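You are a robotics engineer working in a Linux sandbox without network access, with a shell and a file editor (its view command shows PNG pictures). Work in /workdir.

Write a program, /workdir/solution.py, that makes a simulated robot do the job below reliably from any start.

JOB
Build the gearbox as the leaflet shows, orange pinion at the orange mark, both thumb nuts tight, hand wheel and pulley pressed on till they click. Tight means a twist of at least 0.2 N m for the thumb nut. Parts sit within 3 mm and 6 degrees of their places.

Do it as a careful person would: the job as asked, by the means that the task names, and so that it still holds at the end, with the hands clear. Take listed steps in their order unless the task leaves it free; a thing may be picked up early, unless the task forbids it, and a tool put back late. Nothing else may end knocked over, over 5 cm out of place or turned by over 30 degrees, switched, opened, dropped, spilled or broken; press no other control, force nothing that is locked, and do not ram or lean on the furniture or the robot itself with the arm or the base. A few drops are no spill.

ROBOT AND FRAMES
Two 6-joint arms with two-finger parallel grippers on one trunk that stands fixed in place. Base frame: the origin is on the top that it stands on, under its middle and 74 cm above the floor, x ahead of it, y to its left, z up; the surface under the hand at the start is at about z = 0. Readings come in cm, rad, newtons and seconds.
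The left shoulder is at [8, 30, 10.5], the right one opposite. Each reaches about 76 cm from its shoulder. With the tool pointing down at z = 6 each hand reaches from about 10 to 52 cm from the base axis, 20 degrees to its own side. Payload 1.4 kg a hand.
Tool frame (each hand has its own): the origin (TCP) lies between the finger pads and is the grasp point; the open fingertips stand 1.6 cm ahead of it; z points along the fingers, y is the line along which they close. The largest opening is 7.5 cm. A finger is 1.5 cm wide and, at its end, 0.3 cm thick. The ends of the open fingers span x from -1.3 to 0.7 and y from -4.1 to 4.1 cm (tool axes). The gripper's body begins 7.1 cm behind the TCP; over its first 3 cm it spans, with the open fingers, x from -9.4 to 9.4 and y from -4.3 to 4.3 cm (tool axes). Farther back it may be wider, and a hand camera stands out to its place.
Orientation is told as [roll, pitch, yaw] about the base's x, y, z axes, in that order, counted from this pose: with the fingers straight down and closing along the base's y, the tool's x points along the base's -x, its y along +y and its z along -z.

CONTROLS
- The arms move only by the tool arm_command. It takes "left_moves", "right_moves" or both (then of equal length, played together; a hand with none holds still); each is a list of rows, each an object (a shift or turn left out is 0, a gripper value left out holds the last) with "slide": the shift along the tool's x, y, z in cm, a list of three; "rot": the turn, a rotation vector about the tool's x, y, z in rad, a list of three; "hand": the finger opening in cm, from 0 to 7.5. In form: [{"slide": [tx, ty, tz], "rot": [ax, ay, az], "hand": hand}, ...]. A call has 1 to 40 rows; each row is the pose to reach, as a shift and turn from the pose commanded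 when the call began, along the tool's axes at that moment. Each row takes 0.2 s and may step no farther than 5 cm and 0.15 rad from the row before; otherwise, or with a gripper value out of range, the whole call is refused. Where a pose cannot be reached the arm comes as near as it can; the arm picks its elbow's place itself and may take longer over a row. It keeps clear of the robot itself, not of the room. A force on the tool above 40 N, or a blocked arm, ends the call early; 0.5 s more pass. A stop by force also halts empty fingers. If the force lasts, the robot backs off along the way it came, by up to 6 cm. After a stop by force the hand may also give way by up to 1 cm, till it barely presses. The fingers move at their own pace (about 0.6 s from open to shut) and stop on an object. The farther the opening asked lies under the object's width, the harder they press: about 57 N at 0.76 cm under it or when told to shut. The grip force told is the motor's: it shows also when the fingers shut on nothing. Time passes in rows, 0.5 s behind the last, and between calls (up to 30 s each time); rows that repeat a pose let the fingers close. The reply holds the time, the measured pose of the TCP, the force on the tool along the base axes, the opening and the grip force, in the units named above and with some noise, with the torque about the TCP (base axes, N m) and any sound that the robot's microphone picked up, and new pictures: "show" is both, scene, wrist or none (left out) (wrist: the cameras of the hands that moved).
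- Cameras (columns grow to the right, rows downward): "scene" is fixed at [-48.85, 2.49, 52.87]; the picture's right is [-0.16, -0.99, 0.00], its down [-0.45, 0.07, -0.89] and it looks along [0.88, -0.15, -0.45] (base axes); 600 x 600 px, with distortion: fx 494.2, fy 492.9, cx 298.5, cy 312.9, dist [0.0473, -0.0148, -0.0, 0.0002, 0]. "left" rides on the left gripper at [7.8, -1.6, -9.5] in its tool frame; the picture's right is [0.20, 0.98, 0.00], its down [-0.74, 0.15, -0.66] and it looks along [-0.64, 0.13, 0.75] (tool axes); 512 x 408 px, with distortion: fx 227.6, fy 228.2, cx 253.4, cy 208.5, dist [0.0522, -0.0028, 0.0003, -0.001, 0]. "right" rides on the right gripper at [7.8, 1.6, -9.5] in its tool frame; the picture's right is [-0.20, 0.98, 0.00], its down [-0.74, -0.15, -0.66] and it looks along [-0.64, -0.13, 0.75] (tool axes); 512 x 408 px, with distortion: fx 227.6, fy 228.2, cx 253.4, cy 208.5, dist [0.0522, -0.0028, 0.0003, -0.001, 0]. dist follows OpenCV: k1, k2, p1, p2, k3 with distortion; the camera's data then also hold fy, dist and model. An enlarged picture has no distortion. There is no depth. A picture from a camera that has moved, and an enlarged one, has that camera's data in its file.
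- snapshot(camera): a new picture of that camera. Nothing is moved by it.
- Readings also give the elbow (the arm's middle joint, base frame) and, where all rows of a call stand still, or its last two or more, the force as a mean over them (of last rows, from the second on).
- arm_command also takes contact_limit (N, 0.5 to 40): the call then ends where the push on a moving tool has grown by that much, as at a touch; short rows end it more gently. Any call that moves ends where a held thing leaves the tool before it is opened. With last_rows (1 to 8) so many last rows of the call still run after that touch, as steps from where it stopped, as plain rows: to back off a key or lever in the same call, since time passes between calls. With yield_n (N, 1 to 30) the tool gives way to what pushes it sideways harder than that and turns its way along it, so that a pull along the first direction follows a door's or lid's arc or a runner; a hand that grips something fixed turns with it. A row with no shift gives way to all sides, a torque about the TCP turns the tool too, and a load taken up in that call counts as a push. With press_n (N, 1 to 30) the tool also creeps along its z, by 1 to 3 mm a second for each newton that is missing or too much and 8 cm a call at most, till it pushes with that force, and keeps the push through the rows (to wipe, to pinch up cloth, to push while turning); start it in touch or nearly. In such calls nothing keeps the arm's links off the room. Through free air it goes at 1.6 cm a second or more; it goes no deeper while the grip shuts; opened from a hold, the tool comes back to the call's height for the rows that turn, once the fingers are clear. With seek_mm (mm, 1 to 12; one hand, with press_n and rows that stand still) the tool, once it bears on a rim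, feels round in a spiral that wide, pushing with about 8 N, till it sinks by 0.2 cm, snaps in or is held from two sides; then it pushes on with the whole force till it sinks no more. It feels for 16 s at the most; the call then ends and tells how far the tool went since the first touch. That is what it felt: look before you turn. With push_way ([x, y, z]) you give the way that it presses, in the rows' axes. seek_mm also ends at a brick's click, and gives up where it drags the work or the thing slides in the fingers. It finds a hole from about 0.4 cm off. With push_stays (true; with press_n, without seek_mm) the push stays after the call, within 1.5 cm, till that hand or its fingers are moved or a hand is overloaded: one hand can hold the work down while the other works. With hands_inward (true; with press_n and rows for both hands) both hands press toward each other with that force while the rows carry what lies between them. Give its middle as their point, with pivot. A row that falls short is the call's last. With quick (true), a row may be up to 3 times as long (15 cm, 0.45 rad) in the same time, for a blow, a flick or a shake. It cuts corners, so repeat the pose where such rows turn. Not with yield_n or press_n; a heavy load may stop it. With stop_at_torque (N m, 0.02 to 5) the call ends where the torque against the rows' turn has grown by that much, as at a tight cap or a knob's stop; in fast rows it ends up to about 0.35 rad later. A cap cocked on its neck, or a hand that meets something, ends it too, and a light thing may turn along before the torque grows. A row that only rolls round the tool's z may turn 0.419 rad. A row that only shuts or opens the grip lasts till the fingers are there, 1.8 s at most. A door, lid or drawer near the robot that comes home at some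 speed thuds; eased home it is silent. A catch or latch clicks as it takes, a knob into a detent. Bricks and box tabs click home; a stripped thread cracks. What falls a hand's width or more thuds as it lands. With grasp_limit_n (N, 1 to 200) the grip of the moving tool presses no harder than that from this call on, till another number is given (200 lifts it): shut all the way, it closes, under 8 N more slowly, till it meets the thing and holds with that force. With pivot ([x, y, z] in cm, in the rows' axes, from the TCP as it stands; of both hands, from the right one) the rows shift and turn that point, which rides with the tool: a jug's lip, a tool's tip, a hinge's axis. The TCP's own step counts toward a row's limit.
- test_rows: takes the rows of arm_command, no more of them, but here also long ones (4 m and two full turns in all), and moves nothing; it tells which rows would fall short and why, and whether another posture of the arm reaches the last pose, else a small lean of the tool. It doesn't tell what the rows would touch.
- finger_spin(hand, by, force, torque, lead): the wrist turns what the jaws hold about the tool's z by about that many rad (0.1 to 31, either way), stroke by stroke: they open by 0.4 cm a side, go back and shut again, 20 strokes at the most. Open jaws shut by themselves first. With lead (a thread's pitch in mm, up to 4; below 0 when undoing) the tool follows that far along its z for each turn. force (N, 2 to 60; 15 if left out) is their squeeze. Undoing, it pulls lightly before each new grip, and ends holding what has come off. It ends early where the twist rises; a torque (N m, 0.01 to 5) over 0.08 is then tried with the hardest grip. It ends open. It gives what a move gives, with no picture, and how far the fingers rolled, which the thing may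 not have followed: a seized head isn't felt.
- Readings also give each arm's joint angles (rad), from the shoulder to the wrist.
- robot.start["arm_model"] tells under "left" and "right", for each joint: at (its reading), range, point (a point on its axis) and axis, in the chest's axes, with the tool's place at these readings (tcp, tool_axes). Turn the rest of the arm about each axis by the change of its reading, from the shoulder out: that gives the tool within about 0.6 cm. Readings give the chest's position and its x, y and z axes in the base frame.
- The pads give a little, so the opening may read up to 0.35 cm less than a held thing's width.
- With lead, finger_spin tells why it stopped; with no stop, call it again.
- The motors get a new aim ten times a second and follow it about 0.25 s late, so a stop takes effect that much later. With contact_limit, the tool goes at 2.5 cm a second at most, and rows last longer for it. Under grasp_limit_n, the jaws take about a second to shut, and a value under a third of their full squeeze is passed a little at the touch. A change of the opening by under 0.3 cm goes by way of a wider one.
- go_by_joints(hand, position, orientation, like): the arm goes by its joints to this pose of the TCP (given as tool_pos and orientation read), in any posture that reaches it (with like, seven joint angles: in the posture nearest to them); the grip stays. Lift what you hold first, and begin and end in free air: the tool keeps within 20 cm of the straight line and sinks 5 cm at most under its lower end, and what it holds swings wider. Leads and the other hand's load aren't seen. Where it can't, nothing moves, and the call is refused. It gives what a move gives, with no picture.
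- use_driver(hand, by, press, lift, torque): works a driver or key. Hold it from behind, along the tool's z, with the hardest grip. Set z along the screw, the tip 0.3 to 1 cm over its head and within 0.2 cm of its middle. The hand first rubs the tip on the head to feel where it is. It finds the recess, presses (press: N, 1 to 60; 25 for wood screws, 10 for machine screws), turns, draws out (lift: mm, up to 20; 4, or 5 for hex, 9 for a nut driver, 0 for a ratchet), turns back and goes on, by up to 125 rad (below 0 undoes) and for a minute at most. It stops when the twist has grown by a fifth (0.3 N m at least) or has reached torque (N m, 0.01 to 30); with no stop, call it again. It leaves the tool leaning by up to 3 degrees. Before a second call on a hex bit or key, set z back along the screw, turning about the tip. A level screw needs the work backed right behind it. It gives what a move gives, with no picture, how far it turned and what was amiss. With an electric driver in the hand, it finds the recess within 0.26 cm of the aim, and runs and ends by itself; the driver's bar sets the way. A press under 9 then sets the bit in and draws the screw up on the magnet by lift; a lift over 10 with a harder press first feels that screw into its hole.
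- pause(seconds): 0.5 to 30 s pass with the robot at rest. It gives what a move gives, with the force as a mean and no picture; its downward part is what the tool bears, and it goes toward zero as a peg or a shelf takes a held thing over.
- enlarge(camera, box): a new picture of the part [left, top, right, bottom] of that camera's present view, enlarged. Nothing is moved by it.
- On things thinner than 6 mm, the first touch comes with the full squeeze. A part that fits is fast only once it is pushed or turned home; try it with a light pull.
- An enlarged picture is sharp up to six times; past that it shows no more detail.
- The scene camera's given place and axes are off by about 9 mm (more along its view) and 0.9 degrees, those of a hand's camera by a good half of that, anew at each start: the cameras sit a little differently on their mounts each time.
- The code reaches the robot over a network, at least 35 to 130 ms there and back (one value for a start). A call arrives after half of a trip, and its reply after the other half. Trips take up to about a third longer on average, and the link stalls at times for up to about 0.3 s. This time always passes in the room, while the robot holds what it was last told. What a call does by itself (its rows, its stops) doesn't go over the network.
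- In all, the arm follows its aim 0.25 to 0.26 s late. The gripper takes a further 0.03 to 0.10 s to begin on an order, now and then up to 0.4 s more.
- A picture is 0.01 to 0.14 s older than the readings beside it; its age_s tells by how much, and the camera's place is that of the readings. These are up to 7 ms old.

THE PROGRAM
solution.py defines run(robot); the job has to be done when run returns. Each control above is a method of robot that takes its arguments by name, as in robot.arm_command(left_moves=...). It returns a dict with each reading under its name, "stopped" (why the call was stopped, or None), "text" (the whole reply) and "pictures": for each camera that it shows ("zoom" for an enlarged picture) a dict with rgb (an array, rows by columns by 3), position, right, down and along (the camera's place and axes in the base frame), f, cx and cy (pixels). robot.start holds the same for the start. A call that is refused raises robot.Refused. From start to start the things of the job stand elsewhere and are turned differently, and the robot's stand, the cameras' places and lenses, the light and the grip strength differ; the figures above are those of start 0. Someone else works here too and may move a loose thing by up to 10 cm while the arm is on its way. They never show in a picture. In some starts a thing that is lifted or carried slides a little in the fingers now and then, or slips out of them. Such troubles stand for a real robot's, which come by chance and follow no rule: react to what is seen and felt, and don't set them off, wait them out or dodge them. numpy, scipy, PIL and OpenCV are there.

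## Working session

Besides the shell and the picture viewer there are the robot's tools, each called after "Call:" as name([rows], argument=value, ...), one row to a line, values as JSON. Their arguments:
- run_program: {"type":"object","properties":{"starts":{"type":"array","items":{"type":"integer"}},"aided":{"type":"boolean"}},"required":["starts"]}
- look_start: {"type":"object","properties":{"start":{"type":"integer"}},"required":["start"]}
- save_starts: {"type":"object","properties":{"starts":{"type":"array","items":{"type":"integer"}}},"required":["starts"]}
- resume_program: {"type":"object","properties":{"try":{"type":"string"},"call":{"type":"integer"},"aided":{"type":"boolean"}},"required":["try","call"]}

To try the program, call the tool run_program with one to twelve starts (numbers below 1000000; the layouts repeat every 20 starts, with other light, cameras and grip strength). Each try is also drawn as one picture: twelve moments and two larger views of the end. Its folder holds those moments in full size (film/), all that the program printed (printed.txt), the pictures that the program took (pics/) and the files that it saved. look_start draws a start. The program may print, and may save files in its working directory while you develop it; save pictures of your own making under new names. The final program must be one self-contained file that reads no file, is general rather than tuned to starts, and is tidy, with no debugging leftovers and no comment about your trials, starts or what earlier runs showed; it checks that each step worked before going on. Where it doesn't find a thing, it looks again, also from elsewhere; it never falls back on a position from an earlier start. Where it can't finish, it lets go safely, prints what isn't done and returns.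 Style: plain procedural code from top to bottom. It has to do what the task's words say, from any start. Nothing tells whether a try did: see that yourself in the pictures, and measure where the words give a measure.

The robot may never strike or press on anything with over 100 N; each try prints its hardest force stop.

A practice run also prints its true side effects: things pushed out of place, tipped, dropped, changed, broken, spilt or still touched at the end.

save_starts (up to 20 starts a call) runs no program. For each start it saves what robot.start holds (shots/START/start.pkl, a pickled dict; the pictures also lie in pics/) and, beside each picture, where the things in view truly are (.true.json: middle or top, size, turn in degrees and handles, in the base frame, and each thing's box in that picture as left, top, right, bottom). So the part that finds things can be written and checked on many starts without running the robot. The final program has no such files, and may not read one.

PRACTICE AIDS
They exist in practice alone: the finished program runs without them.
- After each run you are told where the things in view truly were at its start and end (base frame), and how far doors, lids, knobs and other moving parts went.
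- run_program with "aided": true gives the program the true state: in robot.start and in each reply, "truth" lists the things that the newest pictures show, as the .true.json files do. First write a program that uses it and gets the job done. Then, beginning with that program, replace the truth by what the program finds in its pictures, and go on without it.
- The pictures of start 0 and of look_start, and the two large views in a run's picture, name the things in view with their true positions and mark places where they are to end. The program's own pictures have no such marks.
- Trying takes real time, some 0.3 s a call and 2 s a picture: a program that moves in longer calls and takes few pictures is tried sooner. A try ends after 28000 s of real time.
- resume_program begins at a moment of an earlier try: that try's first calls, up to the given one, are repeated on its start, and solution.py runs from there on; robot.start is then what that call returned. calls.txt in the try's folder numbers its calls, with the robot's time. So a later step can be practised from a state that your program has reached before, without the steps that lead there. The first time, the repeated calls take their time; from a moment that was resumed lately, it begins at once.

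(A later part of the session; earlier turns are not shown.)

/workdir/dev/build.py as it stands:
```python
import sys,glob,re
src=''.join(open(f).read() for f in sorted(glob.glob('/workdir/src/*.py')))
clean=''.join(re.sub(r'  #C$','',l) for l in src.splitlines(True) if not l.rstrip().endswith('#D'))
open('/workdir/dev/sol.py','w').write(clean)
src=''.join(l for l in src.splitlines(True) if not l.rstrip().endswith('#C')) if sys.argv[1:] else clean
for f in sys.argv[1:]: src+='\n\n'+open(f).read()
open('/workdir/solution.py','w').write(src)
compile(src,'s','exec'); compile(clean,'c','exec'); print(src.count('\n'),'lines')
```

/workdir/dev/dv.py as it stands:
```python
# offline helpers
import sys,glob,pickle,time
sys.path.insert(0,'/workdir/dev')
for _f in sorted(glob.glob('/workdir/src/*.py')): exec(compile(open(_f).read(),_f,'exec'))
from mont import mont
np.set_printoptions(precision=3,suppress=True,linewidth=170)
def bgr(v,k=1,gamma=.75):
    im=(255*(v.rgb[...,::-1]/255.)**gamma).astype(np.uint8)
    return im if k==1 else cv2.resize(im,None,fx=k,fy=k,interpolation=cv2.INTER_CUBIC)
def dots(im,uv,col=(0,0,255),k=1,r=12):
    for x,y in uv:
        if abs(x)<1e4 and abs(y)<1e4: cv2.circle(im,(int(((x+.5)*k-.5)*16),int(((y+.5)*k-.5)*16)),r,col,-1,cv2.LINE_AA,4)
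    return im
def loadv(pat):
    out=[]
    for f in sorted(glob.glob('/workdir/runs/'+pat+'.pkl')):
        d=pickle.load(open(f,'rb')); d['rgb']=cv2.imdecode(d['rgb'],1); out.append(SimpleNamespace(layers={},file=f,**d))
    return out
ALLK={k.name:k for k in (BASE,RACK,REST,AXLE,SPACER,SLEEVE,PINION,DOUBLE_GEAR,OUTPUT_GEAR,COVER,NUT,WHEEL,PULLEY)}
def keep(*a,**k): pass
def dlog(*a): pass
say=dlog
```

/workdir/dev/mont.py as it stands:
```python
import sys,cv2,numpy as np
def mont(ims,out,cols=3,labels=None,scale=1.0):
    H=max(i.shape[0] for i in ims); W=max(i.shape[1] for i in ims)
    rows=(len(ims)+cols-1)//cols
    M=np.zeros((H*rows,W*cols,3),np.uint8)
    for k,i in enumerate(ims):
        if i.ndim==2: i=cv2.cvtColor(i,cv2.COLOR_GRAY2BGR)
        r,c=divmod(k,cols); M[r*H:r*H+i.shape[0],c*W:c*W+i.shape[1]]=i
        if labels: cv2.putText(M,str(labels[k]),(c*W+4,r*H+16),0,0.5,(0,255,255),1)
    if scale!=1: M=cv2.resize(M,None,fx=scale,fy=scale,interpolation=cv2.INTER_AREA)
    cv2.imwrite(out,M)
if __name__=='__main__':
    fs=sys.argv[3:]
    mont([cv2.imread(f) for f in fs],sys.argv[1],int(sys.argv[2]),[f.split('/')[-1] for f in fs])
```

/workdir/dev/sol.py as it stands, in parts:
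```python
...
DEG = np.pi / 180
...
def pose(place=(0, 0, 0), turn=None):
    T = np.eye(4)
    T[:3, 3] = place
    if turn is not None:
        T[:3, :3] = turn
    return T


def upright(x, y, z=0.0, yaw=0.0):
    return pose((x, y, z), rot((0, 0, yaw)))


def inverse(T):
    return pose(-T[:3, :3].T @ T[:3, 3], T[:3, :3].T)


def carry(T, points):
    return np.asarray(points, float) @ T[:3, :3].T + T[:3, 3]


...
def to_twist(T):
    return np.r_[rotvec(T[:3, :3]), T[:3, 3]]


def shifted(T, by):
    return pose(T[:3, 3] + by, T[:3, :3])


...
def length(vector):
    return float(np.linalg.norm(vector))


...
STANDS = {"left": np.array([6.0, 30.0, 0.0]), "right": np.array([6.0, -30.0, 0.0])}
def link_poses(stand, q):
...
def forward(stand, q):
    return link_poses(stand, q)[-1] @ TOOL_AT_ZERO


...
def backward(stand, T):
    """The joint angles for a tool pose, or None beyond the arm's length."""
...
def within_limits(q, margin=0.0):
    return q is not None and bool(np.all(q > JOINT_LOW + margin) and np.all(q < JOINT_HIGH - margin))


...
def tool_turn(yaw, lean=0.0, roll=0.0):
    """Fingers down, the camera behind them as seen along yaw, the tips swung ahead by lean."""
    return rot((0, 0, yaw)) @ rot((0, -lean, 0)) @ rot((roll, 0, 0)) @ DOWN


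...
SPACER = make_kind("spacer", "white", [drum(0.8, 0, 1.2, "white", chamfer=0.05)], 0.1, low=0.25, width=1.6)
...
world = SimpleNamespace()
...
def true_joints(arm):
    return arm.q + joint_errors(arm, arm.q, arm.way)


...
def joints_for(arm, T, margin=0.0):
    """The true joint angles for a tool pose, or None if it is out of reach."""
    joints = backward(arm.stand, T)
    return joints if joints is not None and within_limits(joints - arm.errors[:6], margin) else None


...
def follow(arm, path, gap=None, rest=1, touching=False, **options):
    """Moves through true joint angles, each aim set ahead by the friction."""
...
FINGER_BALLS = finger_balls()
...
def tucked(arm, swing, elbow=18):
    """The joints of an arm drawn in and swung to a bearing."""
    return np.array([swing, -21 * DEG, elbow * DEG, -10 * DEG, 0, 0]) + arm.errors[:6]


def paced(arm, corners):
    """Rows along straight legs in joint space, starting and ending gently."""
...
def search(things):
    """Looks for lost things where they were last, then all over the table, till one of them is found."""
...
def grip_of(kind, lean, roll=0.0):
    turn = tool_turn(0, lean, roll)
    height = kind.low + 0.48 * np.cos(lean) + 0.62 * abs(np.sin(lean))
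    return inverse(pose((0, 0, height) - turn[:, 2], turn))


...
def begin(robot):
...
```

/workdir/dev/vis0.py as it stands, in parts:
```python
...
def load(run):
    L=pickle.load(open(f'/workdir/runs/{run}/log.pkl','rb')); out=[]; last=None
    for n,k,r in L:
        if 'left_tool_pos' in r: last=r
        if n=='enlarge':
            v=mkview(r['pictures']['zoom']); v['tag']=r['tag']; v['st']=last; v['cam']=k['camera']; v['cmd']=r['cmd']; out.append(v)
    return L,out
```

View /tmp/a.png

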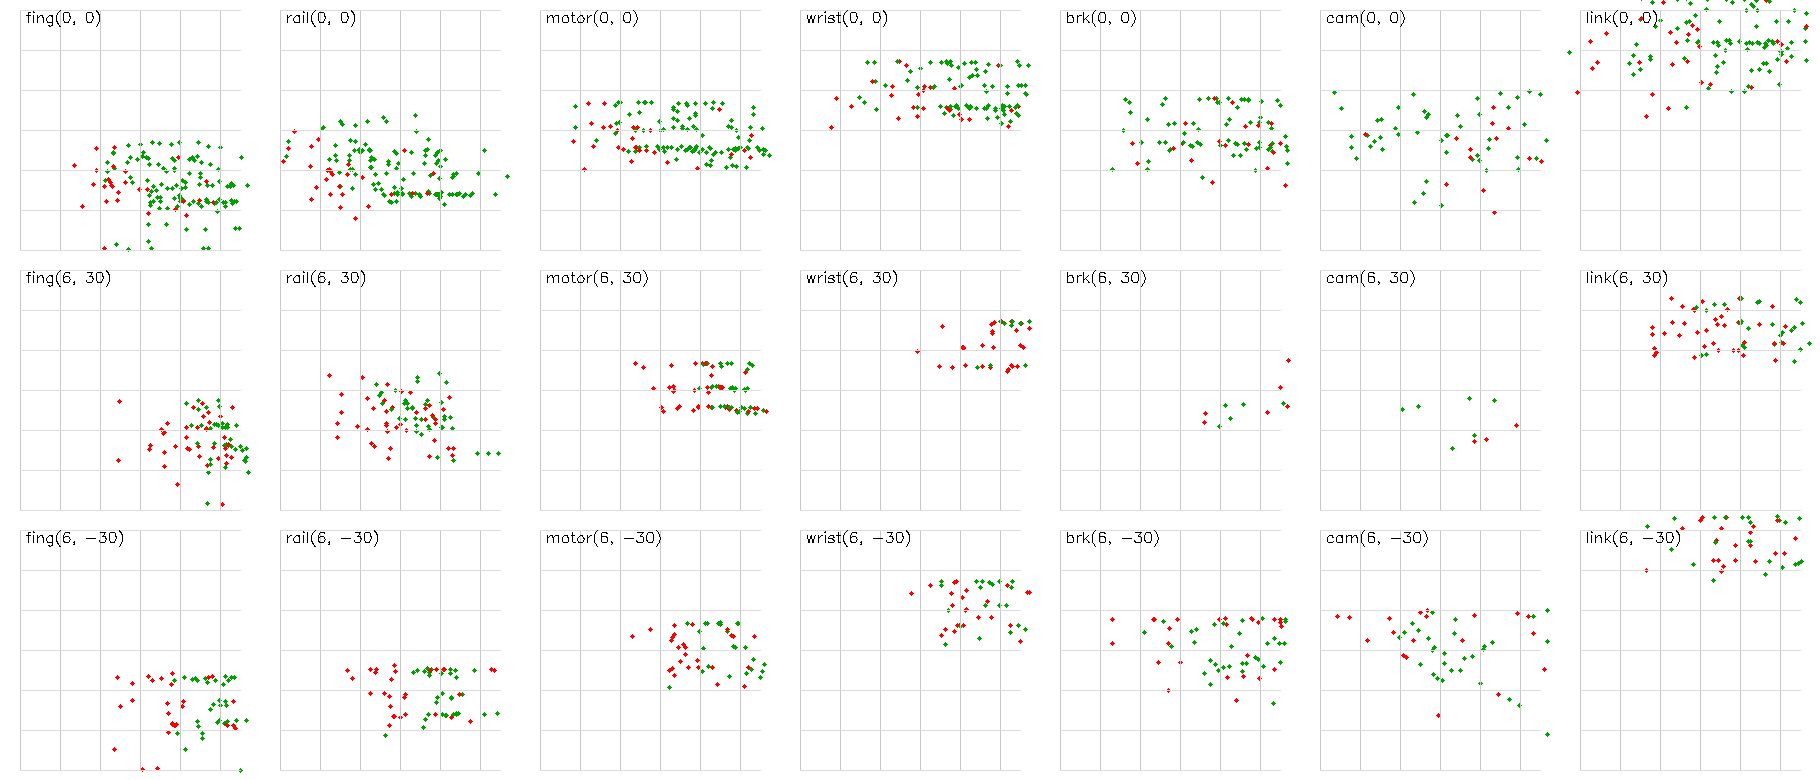

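```bash
cd /workdir; cat > dev/exp.py <<'E'
def run(robot):
    begin(robot); rb=robot
    left,right=world.arms; out=[]
    def go(arm,q): follow(arm,paced(arm,[true_joints(arm),q]),2.6)
    def test(arm,Ps):
        rows=[]
        for P in Ps:
            tw=to_twist(inverse(forward(arm.nominal,arm.aim))@P); rows.append({'slide':tw[3:].tolist(),'rot':tw[:3].tolist(),'hand':2.6})
        return rb.test_rows(**{arm.side+'_moves':rows})['text']
    def grid(arm,p,tag):
        print(tag,arm.side,p)
        for lean in (-24,-12,0,12,24,36,44):
            s=''
            for yaw in range(-180,180,15):
                G=grip_of(SPACER,lean*DEG); T=upright(*p,0,yaw*DEG)@inverse(G); q=backward(arm.nominal,T)
                if not within_limits(q,0.03): s+='  .'; continue
                away=np.array([22,12,0])-np.r_[p,0]; away=away/length(away)*7
                t=test(arm,[shifted(T,away+(0,0,2)),T]); out.append((tag,arm.side,p,lean,yaw,T,t))
                import re
                m=re.search(r'row 2: [^;]*; short by ([\d.]+)',t)
                s+='  O' if 'row 2' not in t or 'another posture' in t else '%3d'%min(99,np.ceil(float(m.group(1)))) if m else '  ?'
            print('%4d'%lean,s)
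    print('     '+''.join('%3d'%(y//15) for y in range(-180,180,15)))
    go(left,tucked(left,60*DEG)); go(right,tucked(right,50*DEG)); go(right,joints_for(right,pose((24,10,12),tool_turn(65*DEG,15*DEG))))
    for p in ((12.2,24),(11.6,21.9),(5.6,4.3)): grid(right,p,'left at 60')
    go(left,tucked(left,130*DEG)); grid(right,(12.2,24),'left at 130')
    go(left,tucked(left,0*DEG)); go(right,tucked(right,50*DEG)); go(right,tucked(right,0))
    for p in ((12.2,24),(11.6,21.9),(5.6,4.3)): grid(left,p,'own')
    pickle.dump(out,open('tests.pkl','wb'))
E
python3 dev/build.py dev/hook.py dev/exp.py
```

```text
2152 lines
```

Call:
run_program(starts=[4])

```text
start 4: the program ran to its end; ended at 57 s after 479 calls; force stops 0; side effects: none; picture: runs/026_start4/film.png
truly, at the start (base frame, cm): gearbox base middle [21.3, -8.1, 3.7], turned 144.0 degrees; steel axle middle [38.3, 31.5, 3.2], turned -106.0 degrees; steel axle middle [37.2, 28.1, 3.2], turned -106.0 degrees; steel axle middle [36.2, 24.6, 3.2], turned -106.0 degrees; steel axle middle [35.2, 21.2, 3.2], turned -106.0 degrees; short spacer middle [12.7, 7.9, 0.6], turned 86.0 degrees; short spacer middle [49.4, 20.2, 0.6], turned -144.0 degrees; short spacer middle [27.5, 11.0, 0.6], turned 60.0 degrees; pillar sleeve middle [56.1, 24.7, 2.0], turned 87.0 degrees; pillar sleeve middle [35.1, 13.6, 2.0], turned -4.0 degrees; input pinion middle [17.4, -25.9, 2.8], turned 86.0 degrees; double gear middle [35.3, -23.0, 1.2], turned -95.0 degrees; double gear middle [40.3, -33.8, 1.2], turned -30.0 degrees; output gear middle [16.4, -34.0, 1.6], turned 105.0 degrees; acrylic cover middle [43.5, -1.4, 1.9], turned -94.0 degrees; thumb nut middle [42.5, -21.8, 0.7], turned -100.0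 degrees
truly, at the end (base frame, cm): gearbox base middle [21.3, -8.1, 3.7], turned 144.0 degrees; steel axle middle [38.3, 31.5, 3.2], turned -106.0 degrees; steel axle middle [37.2, 28.1, 3.2], turned -106.0 degrees; steel axle middle [36.2, 24.6, 3.2], turned -106.0 degrees; steel axle middle [35.2, 21.2, 3.2], turned -106.0 degrees; short spacer middle [12.7, 7.9, 0.6], turned 86.0 degrees; short spacer middle [49.4, 20.2, 0.6], turned -144.0 degrees; pillar sleeve middle [56.1, 24.7, 2.0], turned 87.0 degrees; pillar sleeve middle [35.1, 13.6, 2.0], turned -4.0 degrees; input pinion middle [17.4, -25.9, 2.8], turned 86.0 degrees; double gear middle [35.3, -23.0, 1.2], turned -95.0 degrees; double gear middle [40.3, -33.8, 1.2], turned -30.0 degrees; output gear middle [16.4, -34.0, 1.6], turned 105.0 degrees; acrylic cover middle [43.5, -1.4, 1.9], turned -94.0 degrees; thumb nut middle [42.5, -21.8, 0.7], turned -100.0 degrees; thumb nut middle [48.6, -17.9, 0.7], turned -108.0 degrees
 O  .  .  .  .  .  .  .  .  .  3  2  2  O  O  7  3  3  2  2  2  2  2
  36   1  .  .  .  .  .  .  .  .  .  .  .  4  O  O  O  3  3  3  3  2  1  1  1
  44   O  .  .  .  .  .  .  .  .  .  .  .  5  O  O  O  O  4  4  3  2  1  1  1
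left at 130 right (12.2, 24)
 -24   .  O  .  .  .  .  .  .  .  .  O  .  .  .  .  .  .  .  .  .  .  .  .  .
 -12   .  .  .  .  .  .  .  .  .  .  4  .  .  .  .  .  .  .  .  .  .  .  .  .
   0   .  .  .  .  .  .  .  .  .  .  .  .  .  .  .  .  .  .  .  .  .  .  .  .
  12   .  .  .  .  .  .  .  .  .  .  .  .  .  .  .  .  .  .  .  .  .  .  .  .
  24   .  .  .  .  .  .  .  .  .  .  .  .  .  .  7  6  5  4  3  3  3  3  .  .
  36   .  .  .  .  .  .  .  .  .  .  .  .  .  O  7  5  4  3  2  2  2  2  2  .
  44   .  .  .  .  .  .  .  .  .  .  .  .  .  O  6  5  4  3  2  2  2  1  1  .
own left (12.2, 24)
 -24   O  O  6  4  3  2  3  3  3  3  1  O  O  O  O  1  2  4  6  O  .  .  .  .
 -12   7  7  6  4  3  2  4  5  6  5  3  O  O  O  1  2  3  4  7  .  .  .  .  .
   0   O  5  5  4  3  2  4  7  O  8  5  3  O  2  2  3  3  4  O  .  .  .  .  .
  12   .  .  4  3  2  3  4  O  O  O  7  4  2  3  3  3  2  .  .  .  .  .  .  .
  24   .  .  .  2  2  3  4  .  .  .  .  .  .  4  3  3  .  .  .  .  .  .  .  .
  36   .  .  .  .  .  .  5  .  .  .  .  .  5  4  .  .  .  .  .  .  .  .  .  .
  44   .  .  .  .  .  .  .  .  .  .  .  .  .  .  .  .  .  .  .  .  .  .  .  .
own left (11.6, 21.9)
 -24   O  7  5  3  2  2  2  2  2  O  O  O  O  O  O  O  2  3  6  .  .  .  .  O
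 -12   7  6  5  3  2  2  3  4  5  3  O  O  O  O  O  1  2  4  6  .  .  .  .  O
   0   5  5  4  3  2  2  4  6  7  6  3  O  O  1  1  2  2  3  .  .  .  .  .  .
  12   .  3  3  3  2  2  5  O  O  O  5  O  2  2  2  3  2  .  .  .  .  .  .  .
  24   .  .  .  2  2  2  .  .  .  .  .  2  3  3  3  .  .  .  .  .  .  .  .  .
  36   .  .  .  .  2  3  .  .  .  .  .  8  4  .  .  .  .  .  .  .  .  .  .  .
  44   .  .  .  .  .  .  O  .  .  .  .  O  .  .  .  .  .  .  .  .  .  .  .  .
own left (5.6, 4.3)
 -24   O  O  O  O  O  6  3  2  1  O  O  O  O  O  O  .  .  .  .  .  .  O  O  O
 -12   7  8  8  8  7  5  3  2  1  1  O  O  1  1  O  .  .  .  .  .  .  .  O  O
   0   6  6  6  6  6  4  3  2  1  1  1  O  3  4  4  .  .  .  .  .  .  .  O  O
  12   5  4  4  4  4  3  2  2  1  1  2  1  3  7  .  .  .  .  .  .  .  .  .  O
  24   2  2  1  2  3  2  2  1  1  2  2  2  2  .  .  .  .  .  .  .  .  .  .  O
  36   O  O  O  O  O  O  O  O  1  2  3  4  5  .  .  .  .  .  .  .  .  .  .  .
  44   .  O  O  O  O  O  O  O  O  2  5  7  .  .  .  .  .  .  .  .  .  .  .  .
```

```bash
cd /workdir; cat runs/026_start4/printed.txt
```

```text
     -12-11-10 -9 -8 -7 -6 -5 -4 -3 -2 -1  0  1  2  3  4  5  6  7  8  9 10 11
left at 60 right (12.2, 24)
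 -24   .  O  .  .  .  .  .  .  .  .  O  .  .  .  .  .  .  .  .  .  .  .  .  .
 -12   .  .  .  .  .  .  .  .  .  .  4  .  .  .  .  .  .  .  .  .  .  .  .  .
   0   .  .  .  .  .  .  .  .  .  .  .  .  .  .  .  .  .  .  .  .  .  .  .  .
  12   .  .  .  .  .  .  .  .  .  .  .  .  .  .  .  .  .  .  .  .  .  .  .  .
  24   .  .  .  .  .  .  .  .  .  .  .  .  .  .  4  4  4  4  3  3  3  3  .  .
  36   .  .  .  .  .  .  .  .  .  .  .  .  .  8  6  5  4  3  2  2  2  2  2  .
  44   .  .  .  .  .  .  .  .  .  .  .  .  .  O  6  5  4  3  2  2  2  1  1  .
left at 60 right (11.6, 21.9)
 -24   .  O  .  .  .  .  .  .  .  .  O  .  .  .  .  .  .  .  .  .  .  .  .  .
 -12   .  7  .  .  .  .  .  .  .  .  2  .  .  .  .  .  .  .  .  .  .  .  .  .
   0   .  .  .  .  .  .  .  .  .  .  .  .  .  .  .  .  .  .  .  .  .  .  .  .
  12   .  .  .  .  .  .  .  .  .  .  .  .  .  .  .  .  .  .  .  .  .  .  .  .
  24   .  .  .  .  .  .  .  .  .  .  .  .  .  4  4  4  3  3  3  3  3  3  2  .
  36   .  .  .  .  .  .  .  .  .  .  .  .  .  7  5  4  3  2  2  2  2  2  1  .
  44   .  .  .  .  .  .  .  .  .  .  .  .  .  7  5  4  3  2  2  2  1  1  O  .
left at 60 right (5.6, 4.3)
 -24   O  O  O  .  .  .  .  .  .  .  O  O  O  O  O  O  .  .  .  .  .  O  3  6
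 -12   8  O  O  .  .  .  .  .  .  .  1  O  O  O  1  2  2  O  1  1  2  2  3  5
   0   7  7  O  .  .  .  .  .  .  .  .  1  1  O  5  5  3  1  2  2  2  2  3  3
  12   5  5  .  .  .  .  .  .  .  .  .  2  2  1  8  7  4  2  2  2  2  2  2  3
  24   2  O  .  .  .  .  .  .  .  .  .  3  2  2  O  O  7  3  3  2  2  2  2  2
  36   1  .  .  .  .  .  .  .  .  .  .  .  4  O  O  O  3  3  3  3  2  1  1  1
  44   O  .  .  .  .  .  .  .  .  .  .  .  5  O  O  O  O  4  4  3  2  1  1  1
left at 130 right (12.2, 24)
 -24   .  O  .  .  .  .  .  .  .  .  O  .  .  .  .  .  .  .  .  .  .  .  .  .
 -12   .  .  .  .  .  .  .  .  .  .  4  .  .  .  .  .  .  .  .  .  .  .  .  .
   0   .  .  .  .  .  .  .  .  .  .  .  .  .  .  .  .  .  .  .  .  .  .  .  .
  12   .  .  .  .  .  .  .  .  .  .  .  .  .  .  .  .  .  .  .  .  .  .  .  .
  24   .  .  .  .  .  .  .  .  .  .  .  .  .  .  7  6  5  4  3  3  3  3  .  .
  36   .  .  .  .  .  .  .  .  .  .  .  .  .  O  7  5  4  3  2  2  2  2  2  .
  44   .  .  .  .  .  .  .  .  .  .  .  .  .  O  6  5  4  3  2  2  2  1  1  .
own left (12.2, 24)
 -24   O  O  6  4  3  2  3  3  3  3  1  O  O  O  O  1  2  4  6  O  .  .  .  .
 -12   7  7  6  4  3  2  4  5  6  5  3  O  O  O  1  2  3  4  7  .  .  .  .  .
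   0   O  5  5  4  3  2  4  7  O  8  5  3  O  2  2  3  3  4  O  .  .  .  .  .
  12   .  .  4  3  2  3  4  O  O  O  7  4  2  3  3  3  2  .  .  .  .  .  .  .
  24   .  .  .  2  2  3  4  .  .  .  .  .  .  4  3  3  .  .  .  .  .  .  .  .
  36   .  .  .  .  .  .  5  .  .  .  .  .  5  4  .  .  .  .  .  .  .  .  .  .
  44   .  .  .  .  .  .  .  .  .  .  .  .  .  .  .  .  .  .  .  .  .  .  .  .
own left (11.6, 21.9)
 -24   O  7  5  3  2  2  2  2  2  O  O  O  O  O  O  O  2  3  6  .  .  .  .  O
 -12   7  6  5  3  2  2  3  4  5  3  O  O  O  O  O  1  2  4  6  .  .  .  .  O
   0   5  5  4  3  2  2  4  6  7  6  3  O  O  1  1  2  2  3  .  .  .  .  .  .
  12   .  3  3  3  2  2  5  O  O  O  5  O  2  2  2  3  2  .  .  .  .  .  .  .
  24   .  .  .  2  2  2  .  .  .  .  .  2  3  3  3  .  .  .  .  .  .  .  .  .
  36   .  .  .  .  2  3  .  .  .  .  .  8  4  .  .  .  .  .  .  .  .  .  .  .
  44   .  .  .  .  .  .  O  .  .  .  .  O  .  .  .  .  .  .  .  .  .  .  .  .
own left (5.6, 4.3)
 -24   O  O  O  O  O  6  3  2  1  O  O  O  O  O  O  .  .  .  .  .  .  O  O  O
 -12   7  8  8  8  7  5  3  2  1  1  O  O  1  1  O  .  .  .  .  .  .  .  O  O
   0   6  6  6  6  6  4  3  2  1  1  1  O  3  4  4  .  .  .  .  .  .  .  O  O
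  12   5  4  4  4  4  3  2  2  1  1  2  1  3  7  .  .  .  .  .  .  .  .  .  O
  24   2  2  1  2  3  2  2  1  1  2  2  2  2  .  .  .  .  .  .  .  .  .  .  O
  36   O  O  O  O  O  O  O  O  1  2  3  4  5  .  .  .  .  .  .  .  .  .  .  .
  44   .  O  O  O  O  O  O  O  O  2  5  7  .  .  .  .  .  .  .  .  .  .  .  .
```

```bash
cd /workdir/dev; cat > t_c3.py <<'E'
from dv import *
import re
S=[]
ql,out=pickle.load(open('../runs/025_start4/tests.pkl','rb'))
def tuck(s): return np.array([s*DEG,-21*DEG,18*DEG,-10*DEG,0,0])
for T,q,d,c,t in out:
    m=re.search(r'short by ([\d.]+) cm',t)
    if 'every row' in t: S.append(('right',T,q,ql,3.0,0))
    elif 'meet' in t and 'no clear' in t and m and float(m.group(1))<6: S.append(('right',T,q,ql,3.0,float(m.group(1))))
for tag,side,p,lean,yaw,T,t in pickle.load(open('../runs/026_start4/tests.pkl','rb')):
    q=backward(pose(STANDS[side]),T); qo=tuck({'left at 60':60,'left at 130':130,'own':0}[tag])
    m=re.search(r'row 2: ([^;]*); short by ([\d.]+)',t)
    if 'row 2' not in t: S.append((side,T,q,qo,2.6,0))
    elif m and 'meet' in m.group(1) and 'no clear' in t and float(m.group(2))<6: S.append((side,T,q,qo,2.6,float(m.group(2))))
y=np.array([s[5] for s in S]); print(len(S),(y==0).sum())
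# body points: per sample
def segd(P,a,b):
    d=b-a; t=np.clip(((P-a[:,None])*d[:,None]).sum(-1)/(d*d).sum(-1)[:,None],0,1); return np.linalg.norm(P-a[:,None]-t[...,None]*d[:,None],axis=-1)
TT=np.array([s[1] for s in S]); gap=np.array([s[4] for s in S])
own=[link_poses(pose(STANDS[s[0]]),s[2]) for s in S]; oth=[link_poses(pose(STANDS['left' if s[0]=='right' else 'right']),s[3]) for s in S]
def pts(L,k,p): return np.array([carry(l[k],p) for l in L])
segs={}
for nm,L in (('own',own),('oth',oth)):
    segs[nm+'base']=(pts(L,0,(0,0,0)),pts(L,0,(0,0,5)))
    segs[nm+'sh']=(pts(L,0,(2,-2.5,10.5)),pts(L,0,(2,2.5,10.5)))
    segs[nm+'up']=(pts(L,1,(2,0,10.5)),pts(L,1,(2,0,36.9)))
Z=np.zeros((len(S),3)); segs['pole0']=(Z-(0,0,3),Z+(0,0,1)); segs['pole1']=(Z,Z+(0,0,8)); segs['mast']=(Z,Z+(0,0,60))
def groups(p):
    fb=FINGER_BALLS[::3,:3]+(0,1.4,0)
    return {'fing':np.vstack([fb,fb*(1,-1,1)]),
     'rail':np.array([(x,y,p[3]) for x in np.linspace(p[0],p[1],5) for y in np.linspace(-p[2],p[2],5)]),
     'motor':np.array([(-4.4,0,z) for z in (-9,-11,-13,-15,-17)])}
def table(p):
    D={}
    for g,B in groups(p).items():
        P=np.einsum('nij,kj->nki',TT[:,:3,:3],B)+TT[:,None,:3,3]
        for nm,(a,b) in segs.items(): D[g,nm]=segd(P,a,b).min(1)
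    return D
def loss(D,gr,br):
    G=np.min([D[k]-gr[k[0]]-br[k[1]] for k in D],0)
    return np.where(y==0,np.log1p(np.exp(-2*G)).clip(0,4),np.log1p(np.exp(2*G)).clip(0,4)).mean(),G
p=[-8,0,4,-6]; gr={'fing':0,'rail':1,'motor':3}; br={k:5. for k in segs}; br['mast']=3; br['pole1']=3.5
D=table(p); best=loss(D,gr,br)[0]
for it in range(14):
    st=0.5 if it<9 else .25
    for d in (gr,br):
        for k in d:
            if k=='fing': continue
            for s in (st,-st):
                d[k]+=s; l=loss(D,gr,br)[0]
                if l<best-1e-5: best=l; break
                d[k]-=s
    for k in range(4):
        for s in (st,-st):
            p[k]+=s; D2=table(p); l=loss(D2,gr,br)[0]
            if l<best-1e-5: best=l; D=D2; break
            p[k]-=s
print(best,p,gr,br); G=loss(D,gr,br)[1]
for lo,hi in zip((-9,-2,-1,-.5,0,.5,1,2),(-2,-1,-.5,0,.5,1,2,99)):
    m=(G>=lo)&(G<hi); print(lo,hi,m.sum(),'ok',(y[m]==0).sum())
for i in np.flatnonzero((G>1)&(y>0)): print(S[i][0],TT[i][:3,3],S[i][2]/DEG,y[i],G[i].round(1))
E
python3 t_c3.py | head -50
```

```text
825 269
0.58623703595296 [-6.0, -1.5, 6.0, -8.0] {'fing': 0, 'rail': 2.0, 'motor': 6.0} {'ownbase': 8.0, 'ownsh': 3.0, 'ownup': 4.5, 'othbase': 9.0, 'othsh': 4.75, 'othup': 6.25, 'pole0': 5.25, 'pole1': 3.25, 'mast': 1.75}
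-9 -2 372 ok 48
-2 -1 100 ok 17
-1 -0.5 54 ok 13
-0.5 0 73 ok 31
0 0.5 49 ok 28
0.5 1 54 ok 34
1 2 42 ok 28
2 99 81 ok 70
right [ 16.142 -19.21    7.   ] [ 50.133 -22.549  44.391 -26.873  -1.604 -17.638] 0.5 5.7
right [7.882 9.126 7.   ] [ 90.264  35.499 -19.725 -16.678  -0.527 -30.224] 0.7 1.7
right [ 18.821 -24.058   7.   ] [ 25.682 -40.728  53.19  -32.515   2.468   6.727] 3.9 4.2
right [ 7.711 -4.562  1.5  ] [ 82.027 -22.036  63.624 -78.7    -9.574 -12.398] 5.2 1.3
right [  9.118 -15.842   1.5  ] [ 87.631 -18.112  55.048 -38.375  -1.258 -41.161] 5.7 2.5
right [ 1.376 16.009  4.   ] [ 90.003  20.737  17.479 -77.258 -22.467 -25.231] 1.1 2.9
right [ 10.646 -18.409   7.   ] [ 80.85   -9.64   40.142 -17.185   4.605 -18.733] 2.6 2.8
right [ 17.368 -39.739   1.5  ] [-39.879 -33.347  62.817 -47.189   3.406  10.534] 3.4 3.5
right [ 16.788 -25.218   1.5  ] [ 29.656 -25.265  58.995 -37.093  -1.268 -20.63 ] 5.4 1.9
right [6.598 8.327 1.5  ] [ 85.69   34.52   -5.571 -30.242   0.921  35.444] 5.1 3.2
right [ 19.421 -30.524   1.5  ] [ -1.15  -40.295  65.481 -44.296   3.514  10.033] 5.0 1.7
right [ 20.576 -32.413   7.   ] [-10.625 -45.172  55.555 -35.698  -2.458  -5.181] 4.0 3.9
right [ 16.501 -26.105   4.   ] [ 26.086 -17.511  50.32  -26.948   1.091 -10.509] 3.8 2.0
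right [  8.968 -43.303   7.   ] [-51.947 -21.735  46.871 -19.805   7.832 -55.6  ] 2.4 1.4
right [ 11.153 -40.659   7.   ] [-72.304 -15.123  42.521 -18.57   -2.167  13.683] 2.3 2.5
right [-1.101 10.019  7.   ] [100.628  22.815  -0.765 -40.008   6.063  18.052] 5.5 1.0
right [ 17.689 -39.081   1.5  ] [-37.088 -21.131  56.338 -42.82   -0.69   -5.151] 4.7 4.9
right [14.232 18.543  1.5  ] [ 81.952  28.399  11.151 -79.194   6.817   8.153] 0.4 1.2
right [  1.034 -16.22    7.   ] [103.779  -6.891  36.493 -19.282  -2.193  11.868] 1.2 1.1
right [  9.818 -43.996   4.   ] [-44.781 -10.561  49.585 -27.356  13.931 -49.378] 1.2 1.9
right [ 16.355 -26.427   7.   ] [ 22.836 -38.881  51.644 -21.097  -7.573 -41.976] 0.4 1.1
right [5.6  4.3  1.73] [ 84.662  24.619   9.416 -34.034   0.     54.662] 4.2 1.1
right [5.6  4.3  1.73] [ 85.855  26.363   6.836 -33.199   0.     40.855] 4.3 1.1
left [11.704 21.72   1.827] [-57.425 -10.535  52.802 -30.278  -0.535   2.519] 4.1 1.0
left [5.6  4.3  1.73] [ -81.742   -1.936   41.868  -39.931    0.    -111.742] 3.1 1.1
```

```bash
cd /workdir/dev; cat > t_c4.py <<'E'
exec(open('t_c3.py').read().split('def groups')[0])
keepm=(y<4.5)
wt=np.where(y==0,4,np.where(y<2.6,1,0.5))*keepm
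def groups(p):
    fb=FINGER_BALLS[::3,:3]+(0,1.4,0)
    return {'fing':np.vstack([fb,fb*(1,-1,1)]),
     'rail':np.array([(x,y,p[3]) for x in np.linspace(p[0],p[1],5) for y in np.linspace(-p[2],p[2],5)]),
     'motor':np.array([(-4.4,0,z) for z in (-9,-11,-13,-15,-17)])}
def table(p):
    D={}
    for g,B in groups(p).items():
        P=np.einsum('nij,kj->nki',TT[:,:3,:3],B)+TT[:,None,:3,3]
        for nm,(a,b) in segs.items(): D[g,nm]=segd(P,a,b).min(1)
    return D
def loss(D,gr,br):
    G=np.min([D[k]-gr[k[0]]-br[k[1]] for k in D],0)
    return (wt*np.where(y==0,np.log1p(np.exp(-2*G)),np.log1p(np.exp(2*G)).clip(0,2))).mean(),G
from scipy.optimize import minimize
def unpack(v): return v[:4],dict(fing=0,rail=v[4],motor=v[5]),dict(zip(segs,v[6:]))
def f(v):
    p,gr,br=unpack(v); return loss(table(p),gr,br)[0]+2e-4*((v-v0)**2).sum()
v0=np.r_[-7,-1,4,-7,1,4,5,4,4,5,5,4,5,3,2.]
r=minimize(f,v0,method='Powell',options=dict(maxfev=2500,xtol=.05,ftol=1e-3)); p,gr,br=unpack(r.x); print(r.fun,p,{k:round(v,1) for k,v in {**gr,**br}.items()})
D=table(p); G=loss(D,gr,br)[1]
for lo,hi in zip((-9,-2,-1,-.5,0,.5,1,2),(-2,-1,-.5,0,.5,1,2,99)):
    m=(G>=lo)&(G<hi)&keepm; print(lo,hi,m.sum(),'ok',(y[m]==0).sum())
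for k in D: print(k,'least ok %.1f %.1f'%tuple(np.sort(D[k][y==0])[[0,3]]),end=' | ')
E
python3 t_c4.py
```

```text
825 269
0.7161806098279984 [-10.569  -0.011   5.676  -5.575] {'fing': 0, 'rail': np.float64(-0.8), 'motor': np.float64(-2.5), 'ownbase': np.float64(0.7), 'ownsh': np.float64(4.5), 'ownup': np.float64(5.1), 'othbase': np.float64(1.9), 'othsh': np.float64(3.2), 'othup': np.float64(5.3), 'pole0': np.float64(1.0), 'pole1': np.float64(-1.0), 'mast': np.float64(-1.0)}
-9 -2 25 ok 0
-2 -1 45 ok 0
-1 -0.5 44 ok 3
-0.5 0 51 ok 4
0 0.5 39 ok 10
0.5 1 33 ok 13
1 2 71 ok 33
2 99 427 ok 206
('fing', 'ownbase') least ok 1.1 3.0 | ('fing', 'ownsh') least ok 4.2 4.9 | ('fing', 'ownup') least ok 4.3 5.8 | ('fing', 'othbase') least ok 3.4 3.4 | ('fing', 'othsh') least ok 3.9 6.9 | ('fing', 'othup') least ok 5.8 7.4 | ('fing', 'pole0') least ok 2.4 2.7 | ('fing', 'pole1') least ok 0.5 0.6 | ('fing', 'mast') least ok 0.5 0.6 | ('rail', 'ownbase') least ok 0.7 1.7 | ('rail', 'ownsh') least ok 3.2 4.0 | ('rail', 'ownup') least ok 3.4 4.4 | ('rail', 'othbase') least ok 1.9 2.0 | ('rail', 'othsh') least ok 1.8 4.3 | ('rail', 'othup') least ok 4.0 4.5 | ('rail', 'pole0') least ok 3.9 3.9 | ('rail', 'pole1') least ok 0.1 0.8 | ('rail', 'mast') least ok 0.1 0.4 | ('motor', 'ownbase') least ok 5.6 8.0 | ('motor', 'ownsh') least ok 2.4 4.3 | ('motor', 'ownup') least ok 2.9 4.6 | ('motor', 'othbase') least ok 8.9 9.7 | ('motor', 'othsh') least ok 7.5 9.5 | ('motor', 'othup') least ok 7.0 9.5 | ('motor', 'pole0') least ok 7.4 7.9 | ('motor', 'pole1') least ok 1.5 2.0 | ('motor', 'mast') least ok 0.9 1.0 | 
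```

```bash
cd /workdir/dev; python3 - <<'E'
import pickle,re,collections
out=pickle.load(open('../runs/026_start4/tests.pkl','rb'))
c=collections.Counter(re.sub(r'-?\d+\.\d+','#',o[-1]) for o in out)
for k,v in c.most_common(): print(v,k[:230])
E
```

```text
142 left hand would fall short: row 2 (row 2: the arm would meet the robot's body; short by # cm and # rad; no clear posture reaches the last pose from here; it does with the tool turned by [#, #, #] rad about the base axes)
87 right hand would fall short: row 2 (row 2: the arm would meet the robot's body; short by # cm and # rad; no clear posture reaches the last pose from here)
54 every row is in reach
53 left hand would fall short: row 2 (row 2: the arm would meet the robot's body; short by # cm and # rad; no clear posture reaches the last pose from here)
47 right hand would fall short: row 2 (row 2: the arm would meet the robot's body; short by # cm and # rad; no clear posture reaches the last pose from here; it does with the tool turned by [#, #, #] rad about the base axes)
21 right hand would fall short: row 2 (row 2: the arm would meet the other arm; short by # cm and # rad; no clear posture reaches the last pose from here)
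15 left hand would fall short: row 1, 2 (row 1: the arm would meet the robot's body; short by # cm and # rad; no clear posture reaches the last pose from here)
12 right hand would fall short: row 1, 2 (row 1: the arm would meet the robot's body; short by # cm and # rad; no clear posture reaches the last pose from here)
11 left hand would fall short: row 1, 2 (row 1: the arm would meet the robot's body; short by # cm and # rad; no clear posture reaches the last pose from here; it does with the tool turned by [#, #, #] rad about the base axes)
8 left hand would fall short: row 1, 2 (row 1: joint 6 at its end (1 is at the shoulder); short by # cm and # rad; no clear posture reaches the last pose from here)
7 right hand would fall short: row 1, 2 (row 1: the arm would meet the other arm; short by # cm and # rad; no clear posture reaches the last pose from here)
3 right hand would fall short: row 2 (row 2: the arm would meet the other arm; short by # cm and # rad; no clear posture reaches the last pose from here; it does with the tool turned by [#, #, #] rad about the base axes)
3 left hand would fall short: row 1, 2 (row 1: joint 6 at its end (1 is at the shoulder); short by # cm and # rad; no clear posture reaches the last pose from here; it does with the tool turned by [#, #, #] rad about the base axes)
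2 right hand would fall short: row 1 (row 1: joint 4 at its end (1 is at the shoulder); short by # cm and # rad; another posture of the arm reaches the last pose)
2 right hand would fall short: row 1, 2 (row 1: joint 6 at its end (1 is at the shoulder); short by # cm and # rad; no clear posture reaches the last pose from here)
2 right hand would fall short: row 1, 2 (row 1: the arm would meet the robot's body; short by # cm and # rad; no clear posture reaches the last pose from here; it does with the tool turned by [#, #, #] rad about the base axes)
1 left hand would fall short: row 1, 2 (row 1: joint 4 at its end (1 is at the shoulder); short by # cm and # rad; no clear posture reaches the last pose from here; it does with the tool turned by [#, #, #] rad about the base axes)
1 left hand would fall short: row 1 (row 1: joint 6 at its end (1 is at the shoulder); short by # cm and # rad; another posture of the arm reaches the last pose)
1 left hand would fall short: row 1, 2 (row 1: the arm would meet the robot's body; short by # cm and # rad; another posture of the arm reaches the last pose)
```

```bash
cd /workdir/dev; python3 - <<'E'
import pickle,re,collections
out=pickle.load(open('../runs/026_start4/tests.pkl','rb'))
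d=collections.defaultdict(list)
for tag,side,p,lean,yaw,T,t in out:
    if 'every row' in t or 'another posture' in t: d[tag,side,p].append((lean,yaw))
for k,v in d.items(): print(k,v)
E
sed -i "s/if 'row 2' not in t: S.append/if 'every row' in t: S.append/" t_c3.py; python3 t_c4.py
```

```text
('left at 60', 'right', (12.2, 24)) [(-24, -30)]
('left at 60', 'right', (11.6, 21.9)) [(-24, -30), (44, 150)]
('left at 60', 'right', (5.6, 4.3)) [(-24, -30), (-24, -15), (-24, 0), (-24, 15), (-24, 30), (-24, 45), (-12, -15), (-12, 0), (-12, 15), (-12, 75), (0, 15), (44, -180)]
('left at 130', 'right', (12.2, 24)) [(-24, -30)]
('own', 'left', (12.2, 24)) [(-24, -15), (-24, 0), (-24, 15), (-24, 30), (-12, -15), (-12, 0), (-12, 15), (0, 0)]
('own', 'left', (11.6, 21.9)) [(-24, -45), (-24, -30), (-24, -15), (-24, 0), (-24, 15), (-24, 30), (-24, 45), (-12, -30), (-12, -15), (-12, 0), (-12, 15), (-12, 30), (0, -15), (0, 0), (12, -15)]
('own', 'left', (5.6, 4.3)) [(-24, -45), (-24, -30), (-24, -15), (-24, 0), (-24, 15), (-24, 30), (-12, -30), (-12, -15), (-12, 30), (0, -15), (36, -180), (36, -165), (36, -150), (36, -135), (36, -120), (44, -165), (44, -150), (44, -135), (44, -120)]
760 204
0.3707130729325382 [-6.786 -1.239  5.128 -5.716] {'fing': 0, 'rail': np.float64(1.3), 'motor': np.float64(4.3), 'ownbase': np.float64(4.0), 'ownsh': np.float64(3.9), 'ownup': np.float64(4.2), 'othbase': np.float64(8.3), 'othsh': np.float64(3.2), 'othup': np.float64(3.8), 'pole0': np.float64(3.7), 'pole1': np.float64(3.7), 'mast': np.float64(1.7)}
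-9 -2 163 ok 0
-2 -1 87 ok 0
-1 -0.5 55 ok 2
-0.5 0 35 ok 3
0 0.5 32 ok 4
0.5 1 45 ok 25
1 2 70 ok 41
2 99 183 ok 129
('fing', 'ownbase') least ok 5.8 6.3 | ('fing', 'ownsh') least ok 5.1 5.8 | ('fing', 'ownup') least ok 5.9 6.1 | ('fing', 'othbase') least ok 7.5 8.5 | ('fing', 'othsh') least ok 6.9 7.8 | ('fing', 'othup') least ok 9.1 9.4 | ('fing', 'pole0') least ok 5.0 5.1 | ('fing', 'pole1') least ok 4.3 4.6 | ('fing', 'mast') least ok 4.3 4.6 | ('rail', 'ownbase') least ok 5.3 6.8 | ('rail', 'ownsh') least ok 4.8 5.8 | ('rail', 'ownup') least ok 5.1 6.2 | ('rail', 'othbase') least ok 9.4 10.2 | ('rail', 'othsh') least ok 5.6 6.3 | ('rail', 'othup') least ok 6.8 7.7 | ('rail', 'pole0') least ok 7.6 8.7 | ('rail', 'pole1') least ok 5.1 5.5 | ('rail', 'mast') least ok 3.8 4.9 | ('motor', 'ownbase') least ok 12.0 13.3 | ('motor', 'ownsh') least ok 9.3 10.1 | ('motor', 'ownup') least ok 9.5 10.2 | ('motor', 'othbase') least ok 14.8 15.1 | ('motor', 'othsh') least ok 11.5 12.0 | ('motor', 'othup') least ok 11.8 12.3 | ('motor', 'pole0') least ok 13.5 14.1 | ('motor', 'pole1') least ok 9.1 10.0 | ('motor', 'mast') least ok 6.8 8.5 | 
```

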